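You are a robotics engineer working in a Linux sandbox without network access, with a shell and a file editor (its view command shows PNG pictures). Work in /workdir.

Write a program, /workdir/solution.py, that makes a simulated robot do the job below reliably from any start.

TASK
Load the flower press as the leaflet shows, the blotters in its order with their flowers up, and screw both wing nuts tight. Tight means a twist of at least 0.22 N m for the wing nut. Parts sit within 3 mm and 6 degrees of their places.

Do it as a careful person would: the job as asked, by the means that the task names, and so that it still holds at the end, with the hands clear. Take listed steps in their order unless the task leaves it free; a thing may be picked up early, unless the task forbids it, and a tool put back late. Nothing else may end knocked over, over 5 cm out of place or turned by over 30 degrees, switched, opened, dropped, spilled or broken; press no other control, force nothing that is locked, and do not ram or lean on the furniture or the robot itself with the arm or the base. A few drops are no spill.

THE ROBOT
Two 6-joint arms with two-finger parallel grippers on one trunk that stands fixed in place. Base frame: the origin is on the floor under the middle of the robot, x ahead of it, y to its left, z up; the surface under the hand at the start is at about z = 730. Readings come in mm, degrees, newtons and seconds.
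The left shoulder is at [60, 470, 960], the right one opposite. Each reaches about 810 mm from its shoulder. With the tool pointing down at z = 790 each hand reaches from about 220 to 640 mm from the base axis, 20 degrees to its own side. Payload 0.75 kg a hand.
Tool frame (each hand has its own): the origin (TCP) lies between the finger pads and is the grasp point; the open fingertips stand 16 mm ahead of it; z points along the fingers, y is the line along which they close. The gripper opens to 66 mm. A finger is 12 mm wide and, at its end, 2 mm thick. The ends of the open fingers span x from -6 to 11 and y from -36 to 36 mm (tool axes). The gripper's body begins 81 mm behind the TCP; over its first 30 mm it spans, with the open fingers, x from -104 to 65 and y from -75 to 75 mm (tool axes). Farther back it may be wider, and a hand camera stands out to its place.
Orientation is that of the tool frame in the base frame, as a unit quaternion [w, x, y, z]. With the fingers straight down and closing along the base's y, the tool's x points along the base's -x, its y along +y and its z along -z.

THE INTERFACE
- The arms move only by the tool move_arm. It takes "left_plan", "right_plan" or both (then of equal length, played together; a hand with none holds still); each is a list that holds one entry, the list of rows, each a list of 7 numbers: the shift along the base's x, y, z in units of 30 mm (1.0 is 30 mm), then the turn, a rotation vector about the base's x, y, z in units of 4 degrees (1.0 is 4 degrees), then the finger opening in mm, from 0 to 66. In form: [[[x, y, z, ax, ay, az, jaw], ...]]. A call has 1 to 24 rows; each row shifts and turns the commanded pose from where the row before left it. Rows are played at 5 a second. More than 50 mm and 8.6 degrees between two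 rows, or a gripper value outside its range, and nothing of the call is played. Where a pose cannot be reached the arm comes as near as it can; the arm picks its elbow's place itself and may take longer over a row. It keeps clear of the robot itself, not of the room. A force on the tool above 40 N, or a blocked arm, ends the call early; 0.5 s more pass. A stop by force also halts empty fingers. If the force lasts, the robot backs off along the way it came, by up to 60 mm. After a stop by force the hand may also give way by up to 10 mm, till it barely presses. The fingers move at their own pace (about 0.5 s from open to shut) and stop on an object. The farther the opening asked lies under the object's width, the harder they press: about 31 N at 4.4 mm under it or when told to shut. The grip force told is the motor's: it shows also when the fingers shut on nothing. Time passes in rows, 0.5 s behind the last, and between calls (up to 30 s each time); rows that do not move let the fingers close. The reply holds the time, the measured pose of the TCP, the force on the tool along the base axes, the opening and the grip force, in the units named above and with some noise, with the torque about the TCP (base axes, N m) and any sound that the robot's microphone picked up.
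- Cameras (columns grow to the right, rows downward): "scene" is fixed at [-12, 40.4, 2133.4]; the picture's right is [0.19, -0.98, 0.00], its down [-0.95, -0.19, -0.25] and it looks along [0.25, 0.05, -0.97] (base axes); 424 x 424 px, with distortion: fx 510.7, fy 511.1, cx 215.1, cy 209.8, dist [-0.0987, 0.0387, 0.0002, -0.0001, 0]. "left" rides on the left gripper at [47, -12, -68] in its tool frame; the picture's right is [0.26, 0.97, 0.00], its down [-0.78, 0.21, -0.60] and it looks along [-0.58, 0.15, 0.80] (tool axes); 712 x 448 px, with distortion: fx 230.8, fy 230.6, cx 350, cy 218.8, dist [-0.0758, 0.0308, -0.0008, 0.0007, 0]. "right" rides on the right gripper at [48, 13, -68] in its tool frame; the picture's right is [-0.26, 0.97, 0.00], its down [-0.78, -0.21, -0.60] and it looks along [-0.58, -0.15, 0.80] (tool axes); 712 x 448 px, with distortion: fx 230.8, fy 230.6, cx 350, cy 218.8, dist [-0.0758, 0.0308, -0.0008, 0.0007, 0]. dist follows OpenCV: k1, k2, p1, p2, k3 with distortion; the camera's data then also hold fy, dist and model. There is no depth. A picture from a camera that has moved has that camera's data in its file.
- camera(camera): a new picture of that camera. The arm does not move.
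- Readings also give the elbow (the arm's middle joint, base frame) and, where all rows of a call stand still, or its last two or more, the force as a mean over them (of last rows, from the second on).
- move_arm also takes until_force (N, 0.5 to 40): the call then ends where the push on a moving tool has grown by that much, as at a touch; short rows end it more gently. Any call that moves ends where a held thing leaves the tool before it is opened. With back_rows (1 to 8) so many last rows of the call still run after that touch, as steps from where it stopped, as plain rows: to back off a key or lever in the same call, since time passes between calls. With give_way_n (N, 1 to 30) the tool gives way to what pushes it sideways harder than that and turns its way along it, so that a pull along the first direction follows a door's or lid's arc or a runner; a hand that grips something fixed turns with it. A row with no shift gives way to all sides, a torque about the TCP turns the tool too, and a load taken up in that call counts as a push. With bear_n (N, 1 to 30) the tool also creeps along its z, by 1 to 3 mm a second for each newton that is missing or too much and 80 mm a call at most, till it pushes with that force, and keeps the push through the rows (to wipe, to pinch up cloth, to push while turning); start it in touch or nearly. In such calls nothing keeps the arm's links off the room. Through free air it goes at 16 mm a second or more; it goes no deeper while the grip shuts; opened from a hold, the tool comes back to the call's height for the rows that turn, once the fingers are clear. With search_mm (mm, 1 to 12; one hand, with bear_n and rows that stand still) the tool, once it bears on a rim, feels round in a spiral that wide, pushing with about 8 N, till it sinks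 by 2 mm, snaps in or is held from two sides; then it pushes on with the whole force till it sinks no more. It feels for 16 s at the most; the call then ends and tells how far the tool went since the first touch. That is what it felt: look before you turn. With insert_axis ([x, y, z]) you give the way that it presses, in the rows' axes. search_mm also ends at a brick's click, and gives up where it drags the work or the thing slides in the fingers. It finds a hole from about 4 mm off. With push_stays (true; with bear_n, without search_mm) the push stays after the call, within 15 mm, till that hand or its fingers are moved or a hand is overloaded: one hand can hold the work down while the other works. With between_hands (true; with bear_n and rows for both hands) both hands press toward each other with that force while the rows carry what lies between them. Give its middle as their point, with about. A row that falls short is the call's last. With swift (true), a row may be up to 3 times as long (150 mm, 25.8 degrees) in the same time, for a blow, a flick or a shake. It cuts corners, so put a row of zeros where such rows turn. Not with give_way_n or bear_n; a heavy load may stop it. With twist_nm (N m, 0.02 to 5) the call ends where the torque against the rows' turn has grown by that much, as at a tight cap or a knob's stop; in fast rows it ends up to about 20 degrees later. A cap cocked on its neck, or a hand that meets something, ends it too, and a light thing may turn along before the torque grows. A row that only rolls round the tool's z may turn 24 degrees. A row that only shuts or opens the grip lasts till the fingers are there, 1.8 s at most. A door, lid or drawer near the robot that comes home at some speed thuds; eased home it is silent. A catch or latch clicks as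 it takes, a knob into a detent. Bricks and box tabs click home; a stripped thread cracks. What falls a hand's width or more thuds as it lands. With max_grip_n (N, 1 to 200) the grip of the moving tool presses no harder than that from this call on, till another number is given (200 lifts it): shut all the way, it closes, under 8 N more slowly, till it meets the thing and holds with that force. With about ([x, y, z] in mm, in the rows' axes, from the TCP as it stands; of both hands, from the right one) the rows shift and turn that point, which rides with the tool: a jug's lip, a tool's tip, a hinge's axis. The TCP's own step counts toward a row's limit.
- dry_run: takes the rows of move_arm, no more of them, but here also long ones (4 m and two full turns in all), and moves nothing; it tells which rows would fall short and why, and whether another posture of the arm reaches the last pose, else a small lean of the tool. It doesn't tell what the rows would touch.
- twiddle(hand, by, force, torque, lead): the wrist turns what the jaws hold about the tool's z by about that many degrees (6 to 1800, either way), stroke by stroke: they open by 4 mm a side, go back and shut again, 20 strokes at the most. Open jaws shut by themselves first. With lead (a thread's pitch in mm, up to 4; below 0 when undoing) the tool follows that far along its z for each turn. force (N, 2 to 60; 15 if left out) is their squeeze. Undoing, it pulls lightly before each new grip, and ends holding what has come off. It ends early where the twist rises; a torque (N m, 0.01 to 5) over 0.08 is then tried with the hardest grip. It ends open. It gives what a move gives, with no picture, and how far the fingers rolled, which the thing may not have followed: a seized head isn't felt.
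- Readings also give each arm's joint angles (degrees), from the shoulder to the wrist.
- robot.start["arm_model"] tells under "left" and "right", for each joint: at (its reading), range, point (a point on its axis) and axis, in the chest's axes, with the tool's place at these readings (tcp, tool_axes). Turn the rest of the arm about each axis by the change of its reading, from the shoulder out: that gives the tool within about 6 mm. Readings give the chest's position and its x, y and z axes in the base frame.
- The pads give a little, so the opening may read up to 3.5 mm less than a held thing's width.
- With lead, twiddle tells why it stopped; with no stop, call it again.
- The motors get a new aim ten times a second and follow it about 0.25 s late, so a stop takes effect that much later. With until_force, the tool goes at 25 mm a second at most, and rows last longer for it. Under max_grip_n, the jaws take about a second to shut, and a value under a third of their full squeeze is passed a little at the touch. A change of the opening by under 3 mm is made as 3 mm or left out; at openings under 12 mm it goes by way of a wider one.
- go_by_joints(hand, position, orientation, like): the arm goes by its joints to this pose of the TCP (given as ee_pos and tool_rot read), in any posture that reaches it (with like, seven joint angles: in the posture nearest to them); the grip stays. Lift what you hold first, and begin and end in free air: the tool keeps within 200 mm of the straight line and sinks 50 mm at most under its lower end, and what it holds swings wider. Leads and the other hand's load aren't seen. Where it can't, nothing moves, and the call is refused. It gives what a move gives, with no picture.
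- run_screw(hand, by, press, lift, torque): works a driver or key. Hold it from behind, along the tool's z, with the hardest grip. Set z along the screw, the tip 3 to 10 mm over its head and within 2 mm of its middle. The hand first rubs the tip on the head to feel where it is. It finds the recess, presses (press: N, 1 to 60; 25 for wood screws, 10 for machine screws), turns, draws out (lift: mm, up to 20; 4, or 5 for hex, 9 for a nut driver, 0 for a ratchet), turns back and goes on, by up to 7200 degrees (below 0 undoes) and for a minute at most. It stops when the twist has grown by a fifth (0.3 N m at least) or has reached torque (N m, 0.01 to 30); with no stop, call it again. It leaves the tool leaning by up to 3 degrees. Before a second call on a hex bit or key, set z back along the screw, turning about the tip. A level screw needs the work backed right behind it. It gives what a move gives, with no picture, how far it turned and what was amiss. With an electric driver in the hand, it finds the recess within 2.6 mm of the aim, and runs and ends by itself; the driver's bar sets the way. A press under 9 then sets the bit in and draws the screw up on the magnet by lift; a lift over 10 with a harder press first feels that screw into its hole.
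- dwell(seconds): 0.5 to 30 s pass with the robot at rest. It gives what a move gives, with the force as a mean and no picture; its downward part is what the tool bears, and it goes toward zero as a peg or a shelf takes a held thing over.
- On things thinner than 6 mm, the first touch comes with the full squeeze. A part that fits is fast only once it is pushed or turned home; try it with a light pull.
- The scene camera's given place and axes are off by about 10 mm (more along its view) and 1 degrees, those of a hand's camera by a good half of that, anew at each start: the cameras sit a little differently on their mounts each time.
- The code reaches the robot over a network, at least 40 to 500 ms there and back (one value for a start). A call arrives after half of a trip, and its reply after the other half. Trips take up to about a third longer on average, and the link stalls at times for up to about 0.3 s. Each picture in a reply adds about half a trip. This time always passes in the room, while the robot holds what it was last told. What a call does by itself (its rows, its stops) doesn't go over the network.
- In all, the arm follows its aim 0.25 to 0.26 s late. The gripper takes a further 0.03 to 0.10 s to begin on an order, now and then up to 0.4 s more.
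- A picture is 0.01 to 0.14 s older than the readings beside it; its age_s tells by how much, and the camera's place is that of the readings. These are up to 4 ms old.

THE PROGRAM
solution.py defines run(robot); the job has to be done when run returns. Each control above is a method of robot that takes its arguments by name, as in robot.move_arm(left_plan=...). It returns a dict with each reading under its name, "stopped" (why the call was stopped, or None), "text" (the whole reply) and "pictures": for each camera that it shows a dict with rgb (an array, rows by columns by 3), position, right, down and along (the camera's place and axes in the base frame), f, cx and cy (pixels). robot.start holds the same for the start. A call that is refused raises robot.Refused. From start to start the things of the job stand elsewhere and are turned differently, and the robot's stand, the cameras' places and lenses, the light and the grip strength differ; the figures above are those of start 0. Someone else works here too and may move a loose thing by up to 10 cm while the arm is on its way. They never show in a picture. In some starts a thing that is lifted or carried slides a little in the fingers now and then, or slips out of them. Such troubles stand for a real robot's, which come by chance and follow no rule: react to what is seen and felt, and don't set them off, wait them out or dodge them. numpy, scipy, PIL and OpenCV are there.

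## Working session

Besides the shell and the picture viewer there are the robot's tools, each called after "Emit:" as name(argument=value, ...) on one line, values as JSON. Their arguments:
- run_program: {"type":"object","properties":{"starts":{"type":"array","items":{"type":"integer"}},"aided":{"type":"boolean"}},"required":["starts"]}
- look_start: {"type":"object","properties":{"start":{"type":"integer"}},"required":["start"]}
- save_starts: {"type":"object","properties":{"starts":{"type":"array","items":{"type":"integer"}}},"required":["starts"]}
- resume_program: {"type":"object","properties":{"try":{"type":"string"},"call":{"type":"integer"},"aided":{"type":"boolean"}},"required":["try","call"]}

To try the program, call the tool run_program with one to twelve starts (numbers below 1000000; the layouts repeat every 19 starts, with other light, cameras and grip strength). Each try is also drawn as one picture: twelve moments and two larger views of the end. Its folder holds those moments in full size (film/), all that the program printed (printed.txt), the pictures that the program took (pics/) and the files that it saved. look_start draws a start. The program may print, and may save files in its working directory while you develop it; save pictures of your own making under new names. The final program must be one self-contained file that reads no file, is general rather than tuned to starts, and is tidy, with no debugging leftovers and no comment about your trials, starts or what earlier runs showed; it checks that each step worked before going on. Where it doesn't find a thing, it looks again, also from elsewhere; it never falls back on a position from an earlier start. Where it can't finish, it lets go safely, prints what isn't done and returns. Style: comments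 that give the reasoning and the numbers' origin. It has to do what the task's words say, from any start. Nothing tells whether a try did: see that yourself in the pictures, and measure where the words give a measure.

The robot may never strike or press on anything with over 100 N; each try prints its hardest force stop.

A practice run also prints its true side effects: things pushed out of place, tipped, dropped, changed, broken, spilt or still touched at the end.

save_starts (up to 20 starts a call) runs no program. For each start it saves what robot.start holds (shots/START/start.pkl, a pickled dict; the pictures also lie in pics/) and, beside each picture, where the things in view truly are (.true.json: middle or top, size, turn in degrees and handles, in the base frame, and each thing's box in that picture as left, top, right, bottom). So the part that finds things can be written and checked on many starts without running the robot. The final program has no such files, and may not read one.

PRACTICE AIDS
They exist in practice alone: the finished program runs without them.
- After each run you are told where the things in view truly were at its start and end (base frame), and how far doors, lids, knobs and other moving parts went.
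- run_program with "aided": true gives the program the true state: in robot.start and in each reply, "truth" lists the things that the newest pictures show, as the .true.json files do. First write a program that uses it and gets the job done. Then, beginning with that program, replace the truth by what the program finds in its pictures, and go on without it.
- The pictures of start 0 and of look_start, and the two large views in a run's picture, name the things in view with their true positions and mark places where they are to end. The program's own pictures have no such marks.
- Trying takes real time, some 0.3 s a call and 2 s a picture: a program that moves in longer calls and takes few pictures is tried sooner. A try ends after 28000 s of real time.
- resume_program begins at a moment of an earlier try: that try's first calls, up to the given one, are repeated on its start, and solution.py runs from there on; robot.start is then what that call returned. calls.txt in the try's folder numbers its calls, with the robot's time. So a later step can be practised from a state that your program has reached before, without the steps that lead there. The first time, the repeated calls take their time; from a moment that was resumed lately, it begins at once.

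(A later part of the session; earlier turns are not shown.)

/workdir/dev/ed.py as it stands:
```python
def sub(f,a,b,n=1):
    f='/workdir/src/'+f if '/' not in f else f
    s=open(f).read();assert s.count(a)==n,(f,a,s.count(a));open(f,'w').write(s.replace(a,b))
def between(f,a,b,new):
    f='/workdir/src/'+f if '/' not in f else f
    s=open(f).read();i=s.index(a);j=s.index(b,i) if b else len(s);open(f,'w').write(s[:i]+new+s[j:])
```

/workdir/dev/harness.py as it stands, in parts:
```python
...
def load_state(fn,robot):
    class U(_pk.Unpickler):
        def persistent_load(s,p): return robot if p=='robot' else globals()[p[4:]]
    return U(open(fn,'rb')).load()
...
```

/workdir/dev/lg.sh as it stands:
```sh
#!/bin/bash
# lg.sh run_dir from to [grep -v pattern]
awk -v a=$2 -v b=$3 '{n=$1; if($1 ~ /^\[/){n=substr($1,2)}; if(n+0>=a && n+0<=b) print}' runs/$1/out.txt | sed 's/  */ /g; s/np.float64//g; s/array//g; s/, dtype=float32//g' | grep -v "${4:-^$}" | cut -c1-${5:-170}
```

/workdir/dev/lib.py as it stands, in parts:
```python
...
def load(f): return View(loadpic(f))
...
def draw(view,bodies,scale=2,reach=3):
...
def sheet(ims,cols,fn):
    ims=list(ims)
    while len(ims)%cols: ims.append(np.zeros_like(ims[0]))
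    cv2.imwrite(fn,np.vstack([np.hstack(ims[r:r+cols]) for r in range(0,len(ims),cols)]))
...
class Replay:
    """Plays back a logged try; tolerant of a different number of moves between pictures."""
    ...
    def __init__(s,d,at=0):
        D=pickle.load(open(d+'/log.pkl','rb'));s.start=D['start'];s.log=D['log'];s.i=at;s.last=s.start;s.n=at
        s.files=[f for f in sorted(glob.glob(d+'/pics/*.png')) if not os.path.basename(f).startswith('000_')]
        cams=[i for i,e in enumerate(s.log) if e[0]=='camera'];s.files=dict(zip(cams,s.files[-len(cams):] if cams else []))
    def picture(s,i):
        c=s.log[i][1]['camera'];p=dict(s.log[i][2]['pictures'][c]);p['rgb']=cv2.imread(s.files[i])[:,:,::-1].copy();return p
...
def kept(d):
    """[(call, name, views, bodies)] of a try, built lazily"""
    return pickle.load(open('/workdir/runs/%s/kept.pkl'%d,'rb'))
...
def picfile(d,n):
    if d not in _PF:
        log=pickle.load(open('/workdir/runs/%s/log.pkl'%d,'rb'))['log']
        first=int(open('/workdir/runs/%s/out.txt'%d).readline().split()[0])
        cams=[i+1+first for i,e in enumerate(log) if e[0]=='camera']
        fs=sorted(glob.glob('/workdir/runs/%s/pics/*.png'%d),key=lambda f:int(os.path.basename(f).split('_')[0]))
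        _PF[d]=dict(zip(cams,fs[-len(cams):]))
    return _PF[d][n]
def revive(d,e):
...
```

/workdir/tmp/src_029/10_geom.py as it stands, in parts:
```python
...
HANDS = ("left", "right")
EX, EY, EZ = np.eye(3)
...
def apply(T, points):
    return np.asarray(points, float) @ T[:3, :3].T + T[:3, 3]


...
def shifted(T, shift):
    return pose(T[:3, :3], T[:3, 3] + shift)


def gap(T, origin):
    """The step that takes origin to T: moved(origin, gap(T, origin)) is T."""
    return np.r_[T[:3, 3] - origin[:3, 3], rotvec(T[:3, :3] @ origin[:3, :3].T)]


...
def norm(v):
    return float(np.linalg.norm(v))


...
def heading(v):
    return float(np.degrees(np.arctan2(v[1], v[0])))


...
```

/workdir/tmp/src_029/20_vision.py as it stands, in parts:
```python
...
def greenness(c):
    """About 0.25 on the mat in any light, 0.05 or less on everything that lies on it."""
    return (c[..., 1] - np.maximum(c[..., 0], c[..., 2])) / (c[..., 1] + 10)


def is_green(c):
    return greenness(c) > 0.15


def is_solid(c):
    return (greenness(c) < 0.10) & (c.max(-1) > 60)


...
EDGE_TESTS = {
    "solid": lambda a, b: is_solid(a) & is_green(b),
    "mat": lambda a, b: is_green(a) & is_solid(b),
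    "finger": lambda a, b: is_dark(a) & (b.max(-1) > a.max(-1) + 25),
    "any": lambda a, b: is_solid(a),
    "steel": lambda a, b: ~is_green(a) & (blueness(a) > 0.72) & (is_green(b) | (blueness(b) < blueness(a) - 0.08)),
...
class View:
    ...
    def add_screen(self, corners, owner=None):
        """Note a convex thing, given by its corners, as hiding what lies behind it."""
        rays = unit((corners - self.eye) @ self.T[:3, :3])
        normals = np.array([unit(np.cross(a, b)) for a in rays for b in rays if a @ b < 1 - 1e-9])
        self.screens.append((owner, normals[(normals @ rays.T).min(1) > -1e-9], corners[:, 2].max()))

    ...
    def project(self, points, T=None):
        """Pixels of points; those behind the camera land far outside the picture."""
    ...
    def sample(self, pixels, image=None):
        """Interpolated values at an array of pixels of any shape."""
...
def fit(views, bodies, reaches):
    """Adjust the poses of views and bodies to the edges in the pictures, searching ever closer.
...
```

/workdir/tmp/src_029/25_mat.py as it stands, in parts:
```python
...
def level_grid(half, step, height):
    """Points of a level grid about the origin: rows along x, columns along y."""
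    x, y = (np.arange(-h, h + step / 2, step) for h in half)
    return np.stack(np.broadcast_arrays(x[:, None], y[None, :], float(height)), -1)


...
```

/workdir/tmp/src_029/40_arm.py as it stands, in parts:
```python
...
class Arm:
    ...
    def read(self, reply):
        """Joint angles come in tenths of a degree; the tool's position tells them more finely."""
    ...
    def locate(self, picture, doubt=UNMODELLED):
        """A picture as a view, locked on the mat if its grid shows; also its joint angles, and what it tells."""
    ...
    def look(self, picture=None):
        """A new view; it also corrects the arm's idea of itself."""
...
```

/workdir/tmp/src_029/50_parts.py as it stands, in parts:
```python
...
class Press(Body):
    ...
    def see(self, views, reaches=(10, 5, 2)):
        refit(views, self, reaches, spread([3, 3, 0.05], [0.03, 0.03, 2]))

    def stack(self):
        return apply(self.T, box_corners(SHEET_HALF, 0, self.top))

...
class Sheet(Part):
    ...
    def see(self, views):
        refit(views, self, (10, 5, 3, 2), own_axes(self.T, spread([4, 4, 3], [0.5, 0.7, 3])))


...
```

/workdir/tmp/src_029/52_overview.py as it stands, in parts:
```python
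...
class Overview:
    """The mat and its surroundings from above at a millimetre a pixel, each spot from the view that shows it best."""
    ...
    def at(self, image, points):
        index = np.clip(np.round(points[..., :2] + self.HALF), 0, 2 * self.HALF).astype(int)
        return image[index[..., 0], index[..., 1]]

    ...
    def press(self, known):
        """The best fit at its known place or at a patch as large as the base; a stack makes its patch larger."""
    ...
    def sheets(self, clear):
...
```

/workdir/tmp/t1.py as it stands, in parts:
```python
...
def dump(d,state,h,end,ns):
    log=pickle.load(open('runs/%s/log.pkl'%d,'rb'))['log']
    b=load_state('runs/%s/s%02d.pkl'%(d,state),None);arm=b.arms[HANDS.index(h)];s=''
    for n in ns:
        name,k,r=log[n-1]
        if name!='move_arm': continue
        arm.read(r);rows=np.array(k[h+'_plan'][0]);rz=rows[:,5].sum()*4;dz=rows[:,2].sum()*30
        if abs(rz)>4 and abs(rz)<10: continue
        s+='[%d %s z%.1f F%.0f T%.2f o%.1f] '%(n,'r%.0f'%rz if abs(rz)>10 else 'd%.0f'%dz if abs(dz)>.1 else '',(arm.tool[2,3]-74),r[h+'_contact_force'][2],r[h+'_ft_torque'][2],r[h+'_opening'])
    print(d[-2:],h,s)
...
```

```bash
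cd /workdir; cat src/20_vision.py
```

```text
# ---------------------------------------------------------------- pictures and edge fitting

def balanced(rgb):
    """The picture without its colour cast: scaled so that the mat has red 0.65 and blue 0.73 of its green."""
    c = rgb[::4, ::4].reshape(-1, 3)
    mat = c[(c[:, 1] > 1.25 * c[:, 0] + 3) & (c[:, 1] > 1.1 * c[:, 2])]
    if len(mat) < 500:
        return rgb
    return rgb * np.float32([0.65, 1, 0.73] / np.median(mat / mat[:, 1:2], 0))


def greenness(c):
    """About 0.25 on the mat in any light, 0.05 or less on everything that lies on it."""
    return (c[..., 1] - np.maximum(c[..., 0], c[..., 2])) / (c[..., 1] + 10)


def is_green(c):
    return greenness(c) > 0.15


def is_solid(c):
    return (greenness(c) < 0.10) & (c.max(-1) > 60)


def is_dark(c):
    return (c.max(-1) < 105) & (np.ptp(c, axis=-1) < 0.3 * c.max(-1) + 4)


def blueness(c):
    """Blue over green: under 0.45 for brass, 0.5 to 0.7 for wood, 0.73 for the mat and over 0.78 for steel."""
    return c[..., 2] / (c[..., 1] + 1)


def is_brass(c):
    return (blueness(c) < 0.45) & (c[..., 0] > c[..., 1])


def is_glint(c):
    """Brass that mirrors a lamp: as bright in green as in red, which sunlit wood is not."""
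    return (c[..., 1] > 190) & (abs(c[..., 0] - c[..., 1]) < 0.15 * c[..., 1]) & (blueness(c) < 0.9)


# For each kind of edge: whether the colours just inside and just outside of it fit.
EDGE_TESTS = {
    "solid": lambda a, b: is_solid(a) & is_green(b),
    "mat": lambda a, b: is_green(a) & is_solid(b),
    "finger": lambda a, b: is_dark(a) & (b.max(-1) > a.max(-1) + 25),
    "any": lambda a, b: is_solid(a),
    "steel": lambda a, b: ~is_green(a) & (blueness(a) > 0.72) & (is_green(b) | (blueness(b) < blueness(a) - 0.08)),
    "brass": lambda a, b: np.where(is_glint(a), a[..., 1] > b[..., 1] + 35,
                                   (blueness(a) < 0.55) & (blueness(b) > blueness(a) + 0.12)),
}


FIXED = spread(1e-3, 1e-3)  # the covariance of a pose that a fit is to leave alone


class View:
    """A picture, with the pose T of its camera and that pose's covariance."""

    def __init__(self, picture):
        self.rgb = balanced(np.asarray(picture["rgb"], np.float32))
        self.smooth = cv2.GaussianBlur(self.rgb, (0, 0), 0.7)
        axes = np.c_[picture["right"], picture["down"], picture["along"]]
        self.T = pose(nearest_rotation(axes), picture["position"])
        self.cov = spread(10, 4)
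        self.focal = np.array([picture["f"], picture.get("fy", picture["f"])])
        self.centre = np.array([picture["cx"], picture["cy"]])
        self.dist = np.array(picture.get("dist", np.zeros(5)), float)
        self.size = np.array(self.rgb.shape[1::-1])
        self.screens = []  # what blocks the view: (its body or None, inward normals of its cone of sight, its top)

    @property
    def eye(self):
        return self.T[:3, 3]

    def add_screen(self, corners, owner=None):
        """Note a convex thing, given by its corners, as hiding what lies behind it."""
        rays = unit((corners - self.eye) @ self.T[:3, :3])
        normals = np.array([unit(np.cross(a, b)) for a in rays for b in rays if a @ b < 1 - 1e-9])
        self.screens.append((owner, normals[(normals @ rays.T).min(1) > -1e-9], corners[:, 2].max()))

    def shows(self, points, owner=None):
        """Which points lie in the picture and at least a degree clear of what blocks the view."""
        free = self.inside(self.project(points), 3)
        rays = unit((points - self.eye) @ self.T[:3, :3])
        for body, normals, top in self.screens:
            if body is None or body is not owner:
                free &= ((rays @ normals.T).min(-1) < -0.017) | (points[..., 2] > top - 1)
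        return free

    def project(self, points, T=None):
        """Pixels of points; those behind the camera land far outside the picture."""
        T = self.T if T is None else T
        local = (points - T[:3, 3]) @ T[:3, :3]
        xy = local[..., :2] / np.maximum(local[..., 2:], 1e-3)
        xy = np.where(local[..., 2:] > 1, np.clip(xy, -5, 5), 5)
        x, y = xy[..., 0], xy[..., 1]
        k1, k2, p1, p2, k3 = self.dist
        r2 = x * x + y * y
        radial = 1 + r2 * (k1 + r2 * (k2 + r2 * k3))
        u = x * radial + 2 * p1 * x * y + p2 * (r2 + 2 * x * x)
        v = y * radial + 2 * p2 * x * y + p1 * (r2 + 2 * y * y)
        return np.stack([u, v], -1) * self.focal + self.centre

    def ground(self, pixel, height):
        """The point at a height that a pixel shows."""
        K = np.array([[self.focal[0], 0, self.centre[0]], [0, self.focal[1], self.centre[1]], [0, 0, 1]])
        ray = self.T[:3, :3] @ np.r_[cv2.undistortPoints(np.array([[pixel]], float), K, self.dist)[0, 0], 1]
        return self.eye + ray * (height - self.eye[2]) / ray[2]

    def inside(self, pixels, margin=2):
        return ((pixels >= margin) & (pixels <= self.size - 1 - margin)).all(-1)

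    def sample(self, pixels, image=None):
        """Interpolated values at an array of pixels of any shape."""
        image = self.smooth if image is None else image
        flat = np.asarray(pixels, np.float32).reshape(-1, 2)
        rows = np.zeros((len(flat) // 1024 + 1, 1024, 2), np.float32)  # remap wants a map under 32k a side
        rows.reshape(-1, 2)[:len(flat)] = np.clip(flat, -10, 5000)
        values = cv2.remap(image, rows, None, cv2.INTER_LINEAR, borderMode=cv2.BORDER_REPLICATE)
        return values.reshape(-1, *image.shape[2:])[:len(flat)].reshape(pixels.shape[:-1] + image.shape[2:])

    def find_edges(self, kind, pixels, normals, reach):
        """Search along each normal for an edge of this kind: (offset in pixels, found)."""
        t = np.arange(-reach - 3, reach + 3.1, 0.5)
        line = pixels[:, None] + normals[:, None] * t[None, :, None]
        if kind == "line":
            # The grid is faint, so average along it; a line is a ridge in the red, on green.
            along = (normals[:, ::-1] * [1, -1])[:, None]
            colours = np.mean([self.sample(line + along * k) for k in (-3, -1.5, 0, 1.5, 3)], 0)
            level = colours[..., 0] + colours[..., 1] + colours[..., 2]
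            sides = level[:, 1:-11], level[:, 11:-1]
            strength = level[:, 6:-6] - (sides[0] + sides[1]) / 2
            fits = is_green(colours[:, :-12]) & is_green(colours[:, 12:])
            fits &= level[:, 6:-6] - np.maximum(*sides) > 0.012 * level[:, 6:-6] + 2
        else:
            colours = self.sample(line)
            strength = np.linalg.norm(colours[:, 7:-5] - colours[:, 5:-7], axis=2)
            fits = EDGE_TESTS[kind](colours[:, :-12], colours[:, 12:]) & (strength > 5)
        t = t[6:-6]
        peak = np.zeros_like(fits)
        peak[:, 1:-1] = (strength[:, 1:-1] >= strength[:, :-2]) & (strength[:, 1:-1] >= strength[:, 2:])
        score = np.where(fits & peak, strength, 0) * np.exp(-0.5 * (t / reach) ** 2)
        best, rows = np.clip(score.argmax(1), 1, len(t) - 2), np.arange(len(pixels))
        before, at, after = (strength[rows, best + k] for k in (-1, 0, 1))
        fraction = np.clip((before - after) / np.minimum(2 * (before - 2 * at + after), -1e-6), -1, 1)
        offset = t[best] + fraction / 2
        return offset, (score[rows, best] > 0) & self.inside(pixels + normals * offset[:, None], 3)


def segment(kind, start, end, outward, step):
    """Samples of a straight edge: (kind, points, tangents, outward directions)."""
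    start, end = np.array(start, float), np.array(end, float)
    count = max(2, int(norm(end - start) / step))
    points = start + (np.arange(count)[:, None] + 0.5) / count * (end - start)
    return kind, points, np.tile(unit(end - start), (count, 1)), np.tile(np.array(outward, float), (count, 1))


def box(x, y, z):
    return np.array([[a, b, c] for a in x for b in y for c in z], float)


def box_corners(half, low, high):
    return box((-half[0], half[0]), (-half[1], half[1]), (low, high))


def ring(count):
    angles = (np.arange(count) + 0.5) * 2 * np.pi / count
    return np.c_[np.cos(angles), np.sin(angles), np.zeros(count)]


def circle(kind, centre, radius, count):
    radial = ring(count)
    return kind, np.array(centre, float) + radius * radial, np.cross(EZ, radial), radial


def box_outline(kind, half, low, high, eye, step):
    """Silhouette of an upright box seen from above: the lower edge of a side that shows, else the upper."""
    edges = []
    for axis in (0, 1):
        for side in (-1, 1):
            outward, along = side * np.eye(3)[axis], np.eye(3)[1 - axis] * (half[1 - axis] - 2)
            middle = outward * half[axis] + EZ * (low if eye[axis] * side > half[axis] else high)
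            edges.append(segment(kind, middle - along, middle + along, outward, step))
    return edges


def silhouette(kind, solids, eye, step):
    """The outline of convex solids, each given by its corners, without the parts that overlap."""
    sight = unit(np.vstack(solids).mean(0) - eye)
    across = unit(np.cross(sight, np.eye(3)[abs(sight).argmin()]))
    plane, distance = np.c_[across, np.cross(sight, across)], norm(solids[0][0] - eye)

    def flat(points):
        return (distance * (points - eye) @ plane / ((points - eye) @ sight)[:, None]).astype(np.float32)

    hulls = [solid[cv2.convexHull(flat(solid), returnPoints=False)[:, 0]] for solid in solids]
    outlines, edges = [flat(hull) for hull in hulls], []
    for k, hull in enumerate(hulls):
        sides = np.roll(hull, -1, 0) - hull
        lengths = np.linalg.norm(np.roll(outlines[k], -1, 0) - outlines[k], axis=1)
        run = np.arange(step / 2, lengths.sum(), step)
        index = np.searchsorted(np.cumsum(lengths), run)
        points = hull[index] + sides[index] * (1 - (np.cumsum(lengths)[index] - run) / lengths[index])[:, None]
        outward = unit(np.cross(sides[index], points - eye))
        outward *= np.sign(((points - solids[k].mean(0)) * outward).sum(1))[:, None]
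        bare = [all(cv2.pointPolygonTest(outline, tuple(map(float, spot)), True) < -1
                    for j, outline in enumerate(outlines) if j != k) for spot in flat(points)]
        edges.append((kind, points[bare], unit(sides[index])[bare], outward[bare]))
    return edges


def cylinder(radius, low, high, count=32):
    return np.vstack([radius * ring(count) + z * EZ for z in (low, high)])


class Body:
    """A rigid thing with a pose T, that pose's covariance, and edges(eye) in its own frame."""

    def __init__(self, T, cov=FIXED):
        self.T, self.cov = T, cov
        self.seen = self.expected = 0  # edge samples that the last fit matched, and had in view

    @property
    def place(self):
        return self.T[:3, 3]

    @property
    def share(self):
        return self.seen / max(self.expected, 1)

    def edges(self, eye):
        raise NotImplementedError


def match_edges(view, body, reach):
    """Pair the body's edge samples with edges in the picture: (points, pixels, normals), samples in view."""
    edges = body.edges(apply(inv(body.T), view.eye))
    eye, matches, in_view = inv(body.T) @ view.T, [], 0
    for kind in sorted({edge[0] for edge in edges}):
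        points, tangents, outward = (np.vstack([e[k] for e in edges if e[0] == kind]) for k in (1, 2, 3))
        pixels = view.project(points, eye)
        normals = unit(view.project(points + 0.1 * tangents, eye) - pixels)[:, ::-1] * [1, -1]
        normals *= np.sign(((view.project(points + 0.1 * outward, eye) - pixels) * normals).sum(1))[:, None]
        keep = view.shows(apply(body.T, points), body)
        if keep.any():
            points, pixels, normals = points[keep], pixels[keep], normals[keep]
            offset, found = view.find_edges(kind, pixels, normals, reach)
            matches.append((points[found], (pixels + normals * offset[:, None])[found], normals[found]))
            in_view += keep.sum()
    if not matches:
        return (np.zeros((0, 3)), np.zeros((0, 2)), np.zeros((0, 2))), 0
    return tuple(np.vstack([m[k] for m in matches]) for k in range(3)), in_view


def fit(views, bodies, reaches):
    """Adjust the poses of views and bodies to the edges in the pictures, searching ever closer.

    The poses and covariances at the call are the priors. Covariances are left as they are;
    the information matrix of the result is returned, views first.
    """
    items = list(views) + list(bodies)
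    priors = [item.T.copy() for item in items]
    prior_weight = np.zeros((6 * len(items),) * 2)
    for k, item in enumerate(items):
        prior_weight[6 * k:6 * k + 6, 6 * k:6 * k + 6] = np.linalg.inv(item.cov)
    for reach in reaches:
        pairs = [(i, len(views) + j, *match_edges(view, body, reach))
                 for i, view in enumerate(views) for j, body in enumerate(bodies)]
        for _ in range(3):
            H = prior_weight.copy()
            slope = prior_weight @ np.concatenate([gap(item.T, prior) for item, prior in zip(items, priors)])
            for body in bodies:
                body.seen = body.expected = 0
            for i, j, (points, pixels, normals), in_view in pairs:
                view, body = items[i], items[j]
                body.expected += in_view
                if not len(points):
                    continue
                world = apply(body.T, points)
                probes = world + 0.01 * np.r_[np.zeros((1, 3)), np.eye(3)][:, None]
                errors = ((view.project(probes) - pixels) * normals).sum(-1)
                error, gradient = errors[0], (errors[1:] - errors[0]).T / 0.01
                jacobian = np.hstack([-gradient, -np.radians(np.cross(world - view.eye, gradient)),
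                                      gradient, np.radians(np.cross(world - body.T[:3, 3], gradient))])
                # Edges are found to 0.2 px, but neighbours err alike: count each as 0.6 px.
                weight = 1 / (1 + (error / max(0.7, reach / 4)) ** 2) ** 2 / max(0.6, reach / 6) ** 2
                index = np.r_[6 * i:6 * i + 6, 6 * j:6 * j + 6]
                H[np.ix_(index, index)] += jacobian.T @ (weight[:, None] * jacobian)
                slope[index] += jacobian.T @ (weight * error)
                body.seen += int((abs(error) < 1).sum())
            for item, step in zip(items, -np.linalg.solve(H, slope).reshape(-1, 6)):
                item.T = moved(item.T, step)
    return H


def refit(views, body, reaches, cov):
    """Fit a body to pictures whose poses stay as they are."""
    known, body.cov = [view.cov for view in views], cov
    for view in views:
        view.cov = FIXED
    fit(views, [body], reaches)
    for view, view_cov in zip(views, known):
        view.cov = view_cov
```

```bash
cd /workdir; cat > tmp/v.py <<'E'
exec(open('/workdir/dev/lib.py').read())
d='029_start53';ims=[]
for e in kept(d):
    if e[0] in (142,146):
        vs,bs=revive(d,e);ims.append(draw(vs[0],bs,1))
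ims.append(cv2.imread(picfile('029_start48',154)));ims.append(cv2.imread(picfile('029_start48',840)))
sheet(ims,2,'tmp/a.png')
E
python3 tmp/v.py
```

```text
(no output)
```

View /workdir/tmp/a.png

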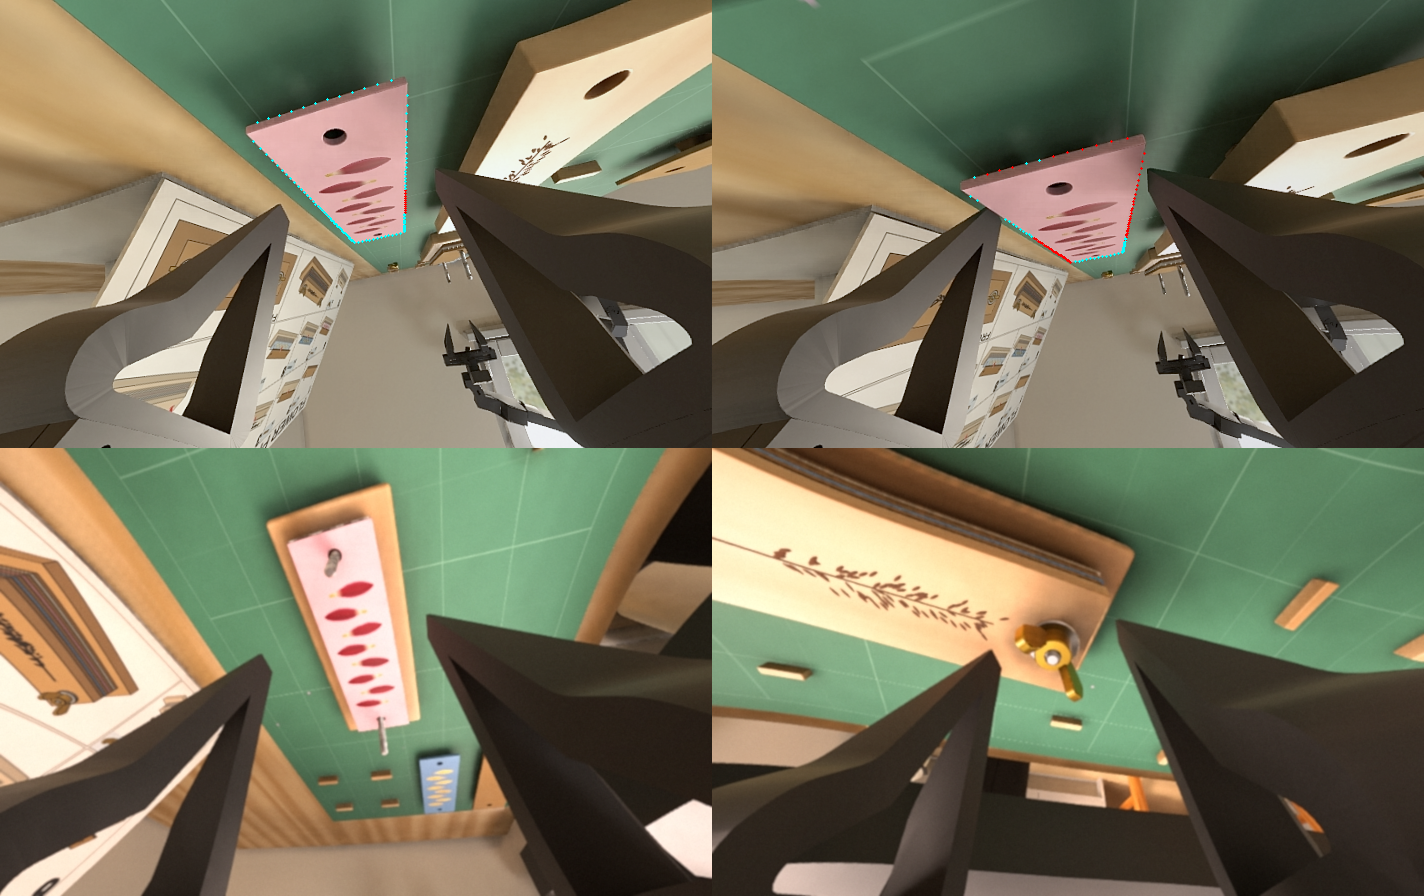

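```bash
cd /workdir; cat > tmp/v.py <<'E'
exec(open('/workdir/dev/lib.py').read())
d='029_start53';ims=[]
for e in kept(d):
    if e[0] in (146,):
        vs,bs=revive(d,e);im=draw(vs[0],bs,3)[330:870,680:1400];ims.append(im)
        v=vs[0];print(v.eye,bs[0].T)
        for r in range(150,250,20): print(r,v.smooth[r,405:440:3].round().astype(int).tolist())
R=Replay('runs/029_start48');b=load_state('runs/029_start48/s18.pkl',R)
arm=b.arms[1]
for n in (836,838,840):
    arm.read(R.log[n-2][2]);v=arm.look(R.picture(n-1));v.add_screen(b.press.stack());print(v.locked);b.press.see([v]);print(b.press.place,b.press.seen,b.press.expected)
ims.append(draw(v,[b.press],2)[:540,200:920])
sheet(ims,2,'tmp/a.png')
E
python3 tmp/v.py
```

```text
[ 114.21 -421.98   46.22] [[   1.      0.      0.    124.77]
 [  -0.      1.     -0.   -278.83]
 [  -0.      0.      1.      9.58]
 [   0.      0.      0.      1.  ]]
150 [[131, 89, 85], [142, 100, 96], [141, 98, 95], [136, 93, 90], [131, 90, 87], [125, 86, 83], [121, 82, 79], [117, 79, 76], [114, 77, 75], [87, 78, 68], [73, 85, 70], [75, 88, 73]]
170 [[168, 118, 115], [163, 115, 112], [159, 111, 107], [154, 107, 104], [148, 103, 99], [143, 99, 94], [137, 94, 90], [127, 91, 86], [93, 96, 82], [85, 97, 81], [30, 35, 23], [15, 20, 12]]
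190 [[189, 136, 133], [186, 133, 130], [184, 131, 128], [182, 130, 126], [180, 129, 125], [175, 126, 122], [144, 117, 109], [89, 102, 84], [88, 103, 85], [90, 104, 86], [79, 87, 74], [37, 32, 25]]
210 [[203, 148, 147], [204, 149, 147], [206, 151, 149], [205, 150, 149], [200, 146, 145], [124, 118, 104], [96, 111, 93], [93, 108, 89], [90, 106, 88], [86, 102, 84], [81, 96, 79], [71, 86, 69]]
230 [[206, 153, 152], [206, 153, 151], [206, 152, 151], [186, 150, 144], [103, 116, 96], [101, 118, 98], [99, 116, 96], [96, 111, 92], [90, 105, 87], [81, 95, 78], [71, 81, 66], [71, 80, 65]]
False
[11.54 -3.32  0.08] 2 54
False
[11.38 -4.41  0.08] 2 50
False
[11.1  -4.39  0.08] 1 35
```

View /workdir/tmp/a.png

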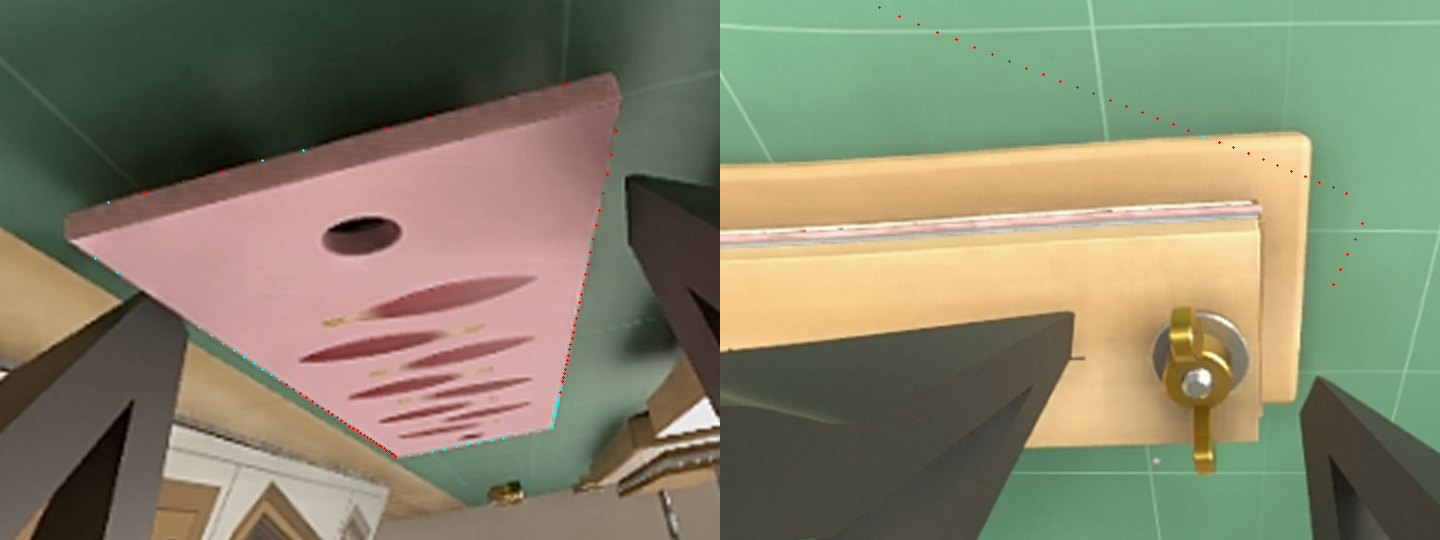

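```bash
cd /workdir; python3 - <<'E'
exec(open('dev/ed.py').read())
sub('/workdir/dev/lib.py',"s.files=[f for f in sorted(glob.glob(d+'/pics/*.png')) if","s.files=[f for f in sorted(glob.glob(d+'/pics/*.png'),key=lambda f:int(os.path.basename(f).split('_')[0])) if")
E
cat > tmp/v.py <<'E'
exec(open('/workdir/dev/lib.py').read())
ims=[]
R=Replay('runs/029_start48');b=load_state('runs/029_start48/s18.pkl',R)
arm=b.arms[1]
for n in (836,838,840):
    arm.read(R.log[n-2][2]);v=arm.look(R.picture(n-1));v.add_screen(b.press.stack());print(v.locked);b.press.see([v]);print(b.press.place,b.press.seen,b.press.expected)
    if n!=838: ims.append(draw(v,[b.press],2)[:540,200:920])
sheet(ims,2,'tmp/a.png')
E
python3 tmp/v.py; ls runs/029_start48/*.pkl | tail -4
```

```text
True
[11.86 -3.27  0.08] 33 54
True
[11.9  -3.39  0.08] 27 50
True
[11.74 -3.63  0.08] 13 34
runs/029_start48/s15.pkl
runs/029_start48/s16.pkl
runs/029_start48/s17.pkl
runs/029_start48/s18.pkl
```

View /workdir/tmp/a.png

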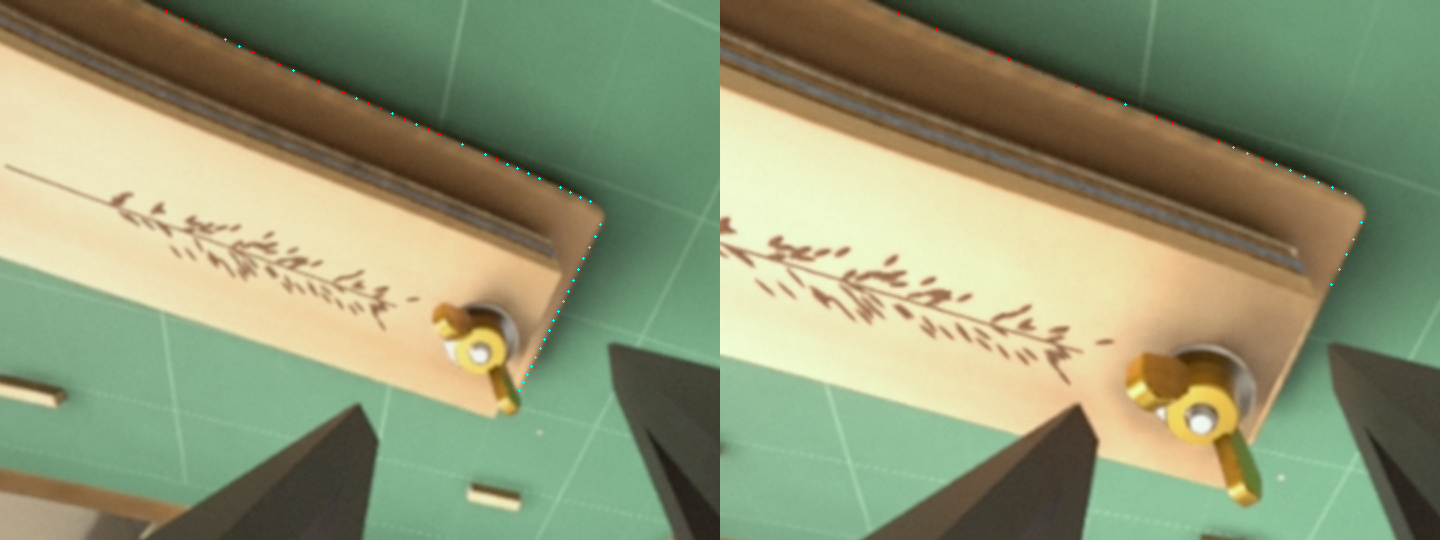

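```bash
cd /workdir; cat > tmp/v.py <<'E'
exec(open('/workdir/dev/lib.py').read())
R=Replay('runs/029_start48');b=load_state('runs/029_start48/s18.pkl',R)
arm=b.arms[1]
n=840
arm.read(R.log[n-2][2]);v=arm.look(R.picture(n-1));v.add_screen(b.press.stack());b.press.see([v])
for c in (250,300,350,400):
    r0=int((c-200)*0.36)-10
    print(c,v.smooth[max(r0,0):r0+22:2,c].round().astype(int).tolist())
E
python3 tmp/v.py
```

```text
250 [[54, 80, 55], [53, 78, 55], [50, 76, 52], [51, 74, 51], [49, 70, 49], [46, 66, 45], [45, 63, 42], [40, 56, 37], [35, 48, 32], [29, 40, 25], [23, 29, 17]]
300 [[54, 82, 57], [54, 80, 56], [53, 79, 55], [52, 77, 54], [51, 75, 52], [49, 72, 49], [47, 68, 46], [43, 62, 43], [39, 54, 37], [33, 46, 30], [30, 40, 25]]
350 [[58, 90, 64], [57, 87, 61], [57, 86, 61], [56, 85, 59], [53, 81, 56], [51, 78, 54], [50, 74, 52], [47, 70, 47], [45, 65, 44], [41, 58, 39], [32, 44, 29]]
400 [[63, 96, 68], [62, 94, 68], [62, 94, 67], [61, 91, 65], [60, 90, 64], [57, 85, 60], [56, 84, 60], [59, 86, 61], [56, 80, 57], [48, 70, 49], [43, 62, 43]]
```

```bash
cd /workdir; cat > tmp/v.py <<'E'
exec(open('/workdir/dev/lib.py').read())
old=EDGE_TESTS['solid']
def new(a,b): return (greenness(a) < np.where(a.max(-1) > 60, 0.1, 0)) & (greenness(b) > np.maximum(greenness(a) + 0.1, 0.06))
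for d in ['029_start53','029_start48','029_start43','029_start51','028_start38','028_start44']:
    rows=[]
    for e in kept(d):
        if e[1]=='part' and e[3][0][0]=='Sheet':
            vs,bs=revive(d,e);b=bs[0];T0=shifted(b.T,np.array([1.5,-1.5,0]));r=[]
            for f in (old,new):
                EDGE_TESTS['solid']=f;b.T=T0;b.see(vs);r.append((b.share,b.T))
            rows.append([r[0][0],r[1][0],*abs(gap(r[0][1],r[1][1]))[:3]])
    rows=np.array(rows);print(d,len(rows),'min',rows.min(0)[:2],'mean',rows.mean(0),'max',rows.max(0)[2:])
R=Replay('runs/029_start48');b=load_state('runs/029_start48/s18.pkl',R);arm=b.arms[1]
for n in (836,838,840):
    arm.read(R.log[n-2][2]);v=arm.look(R.picture(n-1));v.add_screen(b.press.stack());T0=b.press.T
    for f in (old,new):
        EDGE_TESTS['solid']=f;b.press.T=T0;b.press.see([v]);print(b.press.place,'%.1f'%heading(b.press.T[:3,0]),b.press.seen,b.press.expected)
E
python3 tmp/v.py; grep -n "is_solid\|\"solid\"" src/*
```

```text
029_start53 27 min [0.33 0.68] mean [0.81 0.92 0.03 0.07 0.04] max [0.21 0.64 0.26]
029_start48 24 min [0.8  0.81] mean [0.95 0.97 0.   0.05 0.01] max [0.02 0.43 0.04]
029_start43 24 min [0.89 0.96] mean [0.98 1.   0.   0.   0.01] max [0.02 0.03 0.06]
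029_start51 24 min [0.85 0.9 ] mean [0.95 0.98 0.   0.07 0.02] max [0.03 0.98 0.13]
028_start38 24 min [0.97 0.99] mean [1. 1. 0. 0. 0.] max [0.01 0.03 0.03]
028_start44 24 min [0.9  0.93] mean [0.99 0.99 0.   0.03 0.01] max [0.02 0.62 0.14]
[11.86 -3.27  0.08] -4.8 33 54
[11.71 -3.29  0.08] -4.7 54 54
[12.08 -3.36  0.08] -4.9 28 50
[11.74 -3.37  0.08] -4.6 50 51
[11.97 -3.55  0.08] -4.8 16 34
[11.77 -3.58  0.08] -4.6 34 34
src/20_vision.py:21:def is_solid(c):
src/20_vision.py:45:    "solid": lambda a, b: is_solid(a) & is_green(b),
src/20_vision.py:46:    "mat": lambda a, b: is_green(a) & is_solid(b),
src/20_vision.py:48:    "any": lambda a, b: is_solid(a),
src/25_mat.py:49:        votes = (is_green(colours) - 0.3 * (is_solid(colours) & ~is_dark(colours))) * view.inside(pixels)
src/25_mat.py:61:    votes = is_green(view.smooth).astype(np.float32) - (is_solid(view.smooth) & ~is_dark(view.smooth))
src/50_parts.py:37:        return box_outline("solid", BASE_HALF, *BASE_SIDES, eye, 4)
src/50_parts.py:90:        return box_outline("solid" if on_green else "any", SHEET_HALF, 0, self.thick, eye, 4)
```

```bash
cd /workdir; dev/lg.sh 029_start43 690 716 'xxx' 200 | head -40; dev/lg.sh 029_start43 800 1010 'press \[\|on bolt\|brass' 120 | head -120
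```

```text
690 press [16.55 4.05] 3.1 38 39 True
690 on bolt [0.02 0.35 4.73] -18 0.95 1
696 stroke 180 False 0.04 [0.7, -0.4, 6.8] tips 8.1
699 press [15.92 5.09] 3.6 38 39 True
699 on bolt [0.01 0.32 4.26] 162 0.92 1
705 stroke 180 False 0.04 [-1.3, 0.7, 8.2] tips 7.3
708 press [15.47 5.61] 3.7 38 39 True
708 on bolt [-0.05 0.32 3.63] -17 0.91 1
713 TROUBLE the fingers missed the wing nut's hub
804 stroke 179 False 0.06 [6.0, 5.8, 8.5] tips 11.1
813 stroke 180 False 0.01 [-2.5, -2.3, 3.7] tips 7.1
824 stroke 179 False 0.07 [-0.7, 0.1, 5.4] tips 10.7
832 stroke 180 False 0.03 [-2.5, -3.2, 3.1] tips 8.1
842 stroke 179 False 0.05 [-4.7, -5.3, 4.0] tips 5.2
851 stroke 180 False 0.03 [-2.8, -2.9, 3.9] tips 8.1
861 stroke 179 False 0.05 [-0.4, 0.5, 5.3] tips 7.2
872 stroke 179 False 0.09 [-1.1, -2.7, 3.2] tips 3.8
881 stroke 180 False 0.07 [0.3, -0.4, 6.4] tips 8.5
897 stroke 179 False 0.03 [-0.7, -1.2, 5.8] tips 5.4
 [912 move_arm] stopped in row 7 (right hand): the torque grew by the amount asked; the commanded pose is now the measur
912 stroke 82 True -0.16 [-0.5, -0.4, 1.0] tips 5.7
917 ===== 16 screw_down (-1, True) t=1179
929 step 16 0.15 [-0.7, -0.2, 11.0] tips 1.9
931 step 10 0.16 [-3.5, -4.9, 10.1] tips 1.9
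933 step 5 0.20 [2.8, 2.8, 14.1] tips 1.8
935 step -1 0.26 [-1.5, -1.3, 8.0] tips 1.9
937 step -7 0.30 [0.3, 0.0, 8.7] tips 1.8
939 step -13 0.33 [0.9, -0.9, 8.8] tips 1.8
941 step -18 0.38 [-0.6, -0.6, 10.9] tips 1.8
943 step -24 0.42 [-1.1, -1.6, 7.8] tips 1.8
947 ===== 17 screw_down (1, True) t=1213
960 step 15 0.11 [3.7, -3.6, 11.4] tips 4.7
962 step 9 0.15 [-0.9, 1.1, 10.8] tips 4.7
964 step 3 0.20 [-0.5, -0.2, 9.7] tips 4.7
966 step -3 0.24 [0.0, -0.9, 11.7] tips 4.7
968 step -9 0.26 [-0.1, -1.3, 11.8] tips 4.6
970 step -14 0.27 [4.0, -3.2, 10.9] tips 4.5
972 step -20 0.32 [-0.7, 0.4, 10.5] tips 4.5
974 step -26 0.40 [-0.8, -0.2, 10.0] tips 4.5
976 step -32 0.38 [-1.7, 0.2, 9.8] tips 4.5
980 ===== 18 screw_down (-1, True) t=1256
995 step 149 0.22 [-0.7, -1.3, 8.9] tips 2.5
997 step 143 0.31 [-0.4, -0.4, 8.9] tips 2.2
999 step 139 0.46 [0.5, -0.3, 9.3] tips 2.1
1003 ===== 19 slide_back () t=1286
1006 END t=1292 cpu=129
```

```bash
cd /workdir; python3 - <<'E'
exec(open('dev/ed.py').read())
sub('20_vision.py','''    "solid": lambda a, b: is_solid(a) & is_green(b),
''','''    "solid": lambda a, b: (is_solid(a) | (greenness(a) < 0)) & (greenness(b) > np.maximum(greenness(a) + 0.1, 0.06)),
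''')
sub('20_vision.py','''# For each kind of edge: whether the colours just inside and just outside of it fit.
''','''# For each kind of edge: whether the colours just inside and just outside of it fit.
# Beside a thing the mat may be less green than elsewhere: it has a sheen, and the thing shades it.
''')
E
cat > tmp/v.py <<'E'
exec(open('/workdir/dev/lib.py').read())
R=Replay('runs/029_start43')
for n in range(699,720):
    name,k,r=R.log[n-1]
    if name=='camera': print(n,'camera');continue
    h='left' if 'left_plan' in k or k.get('hand')=='left' else 'right'
    rows=np.array(k.get(h+'_plan',[[[0]*7]])[0])
    print(n,name,h,len(rows),rows[:,:3].sum(0)*30,rows[:,3:6].sum(0)*4,rows[-1,6],r[h+'_ee_pos'],r[h+'_opening'],r[h+'_grip_force'],r[h+'_contact_force'],r[h+'_joint angles'][-1])
sheet([cv2.imread(picfile('029_start43',n)) for n in (699,708)],2,'tmp/a.png')
E
python3 tmp/v.py
```

```text
699 camera
700 move_arm left 9 [0. 0. 0.] [ -2.9    4.5  180.56] 50.0 [439.8, 106.4, 824.0] 50.4 0.1 [4.0, -3.6, -0.1] 93.2
701 move_arm left 1 [1.59 2.75 6.69] [-0.26 -0.48 -0.02] 50.0 [440.2, 108.0, 823.8] 50.4 0.0 [6.3, -5.8, -2.2] 93.1
702 move_arm left 1 [0. 0. 0.] [0. 0. 0.] 0.0 [440.4, 108.3, 824.1] 12.3 33.2 [3.0, -4.2, -0.5] 93.1
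703 move_arm left 2 [ -4.36   1.88 -18.38] [ 1.36  1.52 -0.27] 0.0 [440.0, 108.5, 823.9] 12.3 33.2 [0.6, -0.7, 4.7] 93.2
704 move_arm left 13 [0. 0. 0.] [  -0.39   -1.05 -180.  ] 0.0 [439.0, 108.0, 823.1] 12.3 32.6 [-1.0, 0.2, 7.5] -86.7
705 move_arm left 4 [0. 0. 0.] [0. 0. 0.] 0.0 [439.0, 108.1, 823.1] 12.3 33.0 [-1.3, 0.7, 8.2] -86.8
706 move_arm left 2 [ 2.24 -3.66 11.02] [-1.05 -0.98  0.  ] 0.0 [439.0, 108.1, 823.2] 12.3 32.5 [-1.0, 1.1, 0.1] -86.8
707 move_arm left 1 [0. 0. 0.] [0. 0. 0.] 50.0 [439.2, 108.3, 823.3] 50.4 0.0 [0.8, -1.8, -0.5] -86.7
708 camera
709 move_arm left 9 [0. 0. 0.] [ -2.69   4.37 180.42] 50.0 [438.8, 108.1, 823.5] 50.4 0.1 [1.2, -0.4, -0.5] 93.1
710 move_arm left 1 [1.7  1.9  6.57] [-0.35 -0.57 -0.28] 50.0 [438.5, 108.8, 823.2] 50.4 0.1 [5.5, -5.9, -1.2] 93.2
711 move_arm left 1 [-0.35  0.36 -2.55] [-0.1  -0.07  0.11] 50.0 [438.5, 109.7, 821.7] 50.4 0.0 [5.8, -4.6, -1.7] 93.1
712 move_arm left 1 [ 1.98 -2.24  4.96] [-0.7  -0.68 -0.08] 50.0 [439.5, 109.4, 824.2] 50.4 0.0 [3.3, -3.1, -2.0] 93.0
713 move_arm left 1 [0. 0. 0.] [0. 0. 0.] 0.0 [440.8, 108.7, 827.0] 2.8 32.9 [2.7, -2.6, -3.5] 93.0
714 move_arm left 1 [0. 0. 0.] [0. 0. 0.] 50.0 [440.6, 109.3, 826.1] 50.1 0.1 [1.4, -1.2, -1.9] 93.0
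715 move_arm left 4 [-2.37  1.86 30.75] [ 0.5   0.29 -0.34] 50.0 [439.8, 109.9, 859.9] 50.1 0.1 [2.0, -1.6, -0.8] 93.0
716 move_arm right 2 [ 3.13  1.73 -0.19] [-0.08 -0.16 -0.03] 19.5 [388.3, -391.1, 952.4] 19.9 0.0 [-3.4, -0.8, -0.5] -79.0
717 move_arm left 11 [-185.63  118.16  123.73] [  1.18  -1.16 -50.11] 66.0 [259.8, 223.5, 993.5] 66.1 0.0 [2.6, -2.8, 0.0] 50.4
718 move_arm left 3 [0. 0. 0.] [0. 0. 0.] 66.0 [259.5, 223.7, 993.4] 66.1 0.0 [2.6, -3.0, 0.4] 50.3
719 camera
```

```bash
cd /workdir; cat > tmp/v.py <<'E'
exec(open('/workdir/dev/lib.py').read())
ims=[]
for d in sorted(os.listdir('runs')):
    if not os.path.exists('runs/%s/kept.pkl'%d): continue
    try: K=[e for e in kept(d) if e[1]=='survey' and len(e[3])>8]
    except Exception as x: continue
    if not K: continue
    try: vs,bs=revive(d,K[0])
    except Exception as x: print(d,x);continue
    o=Overview(vs);row=[]
    for b in sorted([b for b in bs if 'blotter' in (getattr(b,'kind','') or '')],key=lambda b:b.kind):
        G=level_grid(np.array([30,60]),1,0);c=o.at(o.rgb,apply(b.T,G));ims.append(cv2.resize(np.clip(c[...,::-1],0,255).astype(np.uint8),None,fx=1.5,fy=1.5))
        along=np.arange(-44,45,2.0)[:,None]*EY;f=lambda p:o.at(o.rgb,apply(b.T,p))
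        m=np.median([f(along+x*EX) for x in (-22,22)],(0,1));mid=np.array([f(along+x*EX) for x in range(-14,15,2)]).reshape(-1,3)
        fl=mid[np.argsort(-np.linalg.norm(mid-m,axis=1))[:100]].mean(0)
        row.append('%s %s %s'%(b.kind[:2],m.round().astype(int),fl.round().astype(int)))
    print(d,' | '.join(row))
sheet(ims,9,'tmp/a.png')
E
python3 tmp/v.py
```

```text
028_start38 bl [119 145 163] [212 172  60] | pi [210 152 147] [107  22  28] | wh [217 206 179] [133 119 122]
028_start40 bl [111 137 156] [204 165  56] | pi [211 153 147] [107  28  33] | wh [236 225 197] [159 147 145]
028_start44 bl [ 97 119 138] [178 142  47] | pi [232 171 165] [116  27  33] | wh [256 248 216] [165 152 153]
028_start49 bl [121 149 168] [214 176  63] | pi [199 147 143] [101  23  27] | wh [223 219 195] [148 137 138]
029_start43 bl [ 96 119 142] [175 140  41] | pi [218 158 151] [110  25  28] | wh [244 236 208] [155 142 144]
029_start48 bl [145 175 196] [231 201  75] | pi [225 189 182] [136  35  41] | wh [226 253 234] [180 173 176]
029_start51 bl [ 99 121 143] [183 144  41] | pi [178 134 131] [89 20 24] | wh [241 244 220] [170 163 163]
029_start53 bl [115 141 163] [205 164  53] | pi [230 188 182] [127  28  34] | wh [230 255 244] [166 161 170]
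```

View /workdir/tmp/a.png

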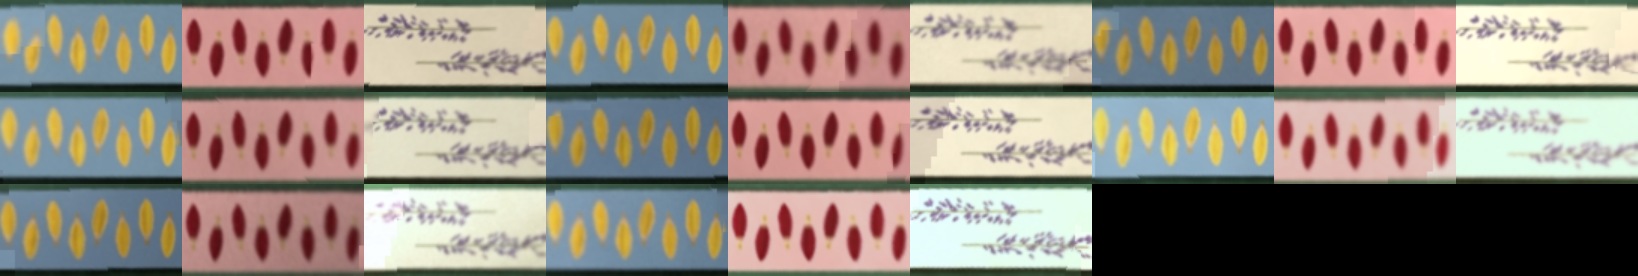

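```bash
cd /workdir; cat > tmp/v.py <<'E'
exec(open('/workdir/dev/lib.py').read())
along=np.arange(-44,45,2.0)[:,None]*EY
S=[]
def grab(f): return np.array([f(along+x*EX) for x in (-22,22)]),np.array([f(along+x*EX) for x in range(-14,15,2)])
for d in sorted(os.listdir('runs')):
    if d[:3] not in ('028','029'): continue
    K=[e for e in kept(d) if e[1]=='survey' and len(e[3])>8]
    vs,bs=revive(d,K[0]);o=Overview(vs)
    for b in bs:
        if isinstance(b,Sheet): S.append((d,'s',b.kind,*grab(lambda p:o.at(o.rgb,apply(b.T,p)))))
    R=Replay('runs/'+d)
    for k in range(2,10):
        if not os.path.exists('runs/%s/s%02d.pkl'%(d,k)): break
        b=load_state('runs/%s/s%02d.pkl'%(d,k),R);n=b._n
        if d=='029_start48' and k==5: n=154
        if R.log[n-1][0]!='camera': continue
        arm=b.arms[HANDS.index(R.log[n-1][1]['camera'])];v=arm.locate(R.picture(n-1))[0];top=shifted(b.press.T,b.press.top*EZ)
        S.append((d,'t',b.layers[-1].kind,*grab(lambda p:v.sample(v.project(apply(top,p))))))
pickle.dump(S,open('tmp/sheets.pkl','wb'))
E
python3 tmp/v.py; cat > tmp/w.py <<'E'
exec(open('/workdir/dev/lib.py').read())
S=pickle.load(open('tmp/sheets.pkl','rb'));by={}
for d,w,kind,margins,middle in S:
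    m=np.median(margins,(0,1));dark=(middle/margins.min(0)).min(-1);printed=(dark<.8).any(0).mean()
    ink=middle.reshape(-1,3)[np.argsort(dark.ravel())[:40]].mean(0)
    by.setdefault((kind,w),[]).append([printed,m[2]/m[0],m[2]/m[1],m[1]/m[0],greenness(m),ink[1]/ink[0],ink[2]/ink[0],m.max()])
print('printed  m b/r, b/g, g/r, green; ink g/r, b/r, max')
for k in sorted(by): a=np.array(by[k]);print(k,len(a),a.min(0),a.max(0))
E
python3 tmp/w.py
```

```text
Traceback (most recent call last):
  File "/workdir/tmp/v.py", line 14, in <module>
    b=load_state('runs/%s/s%02d.pkl'%(d,k),R);n=b._n
  File "<string>", line 37, in load_state
  File "<string>", line 36, in persistent_load
KeyError: 'Friction'
Traceback (most recent call last):
  File "/workdir/tmp/w.py", line 2, in <module>
    S=pickle.load(open('tmp/sheets.pkl','rb'));by={}
                  ~~~~^^^^^^^^^^^^^^^^^^^^^^^
FileNotFoundError: [Errno 2] No such file or directory: 'tmp/sheets.pkl'
```

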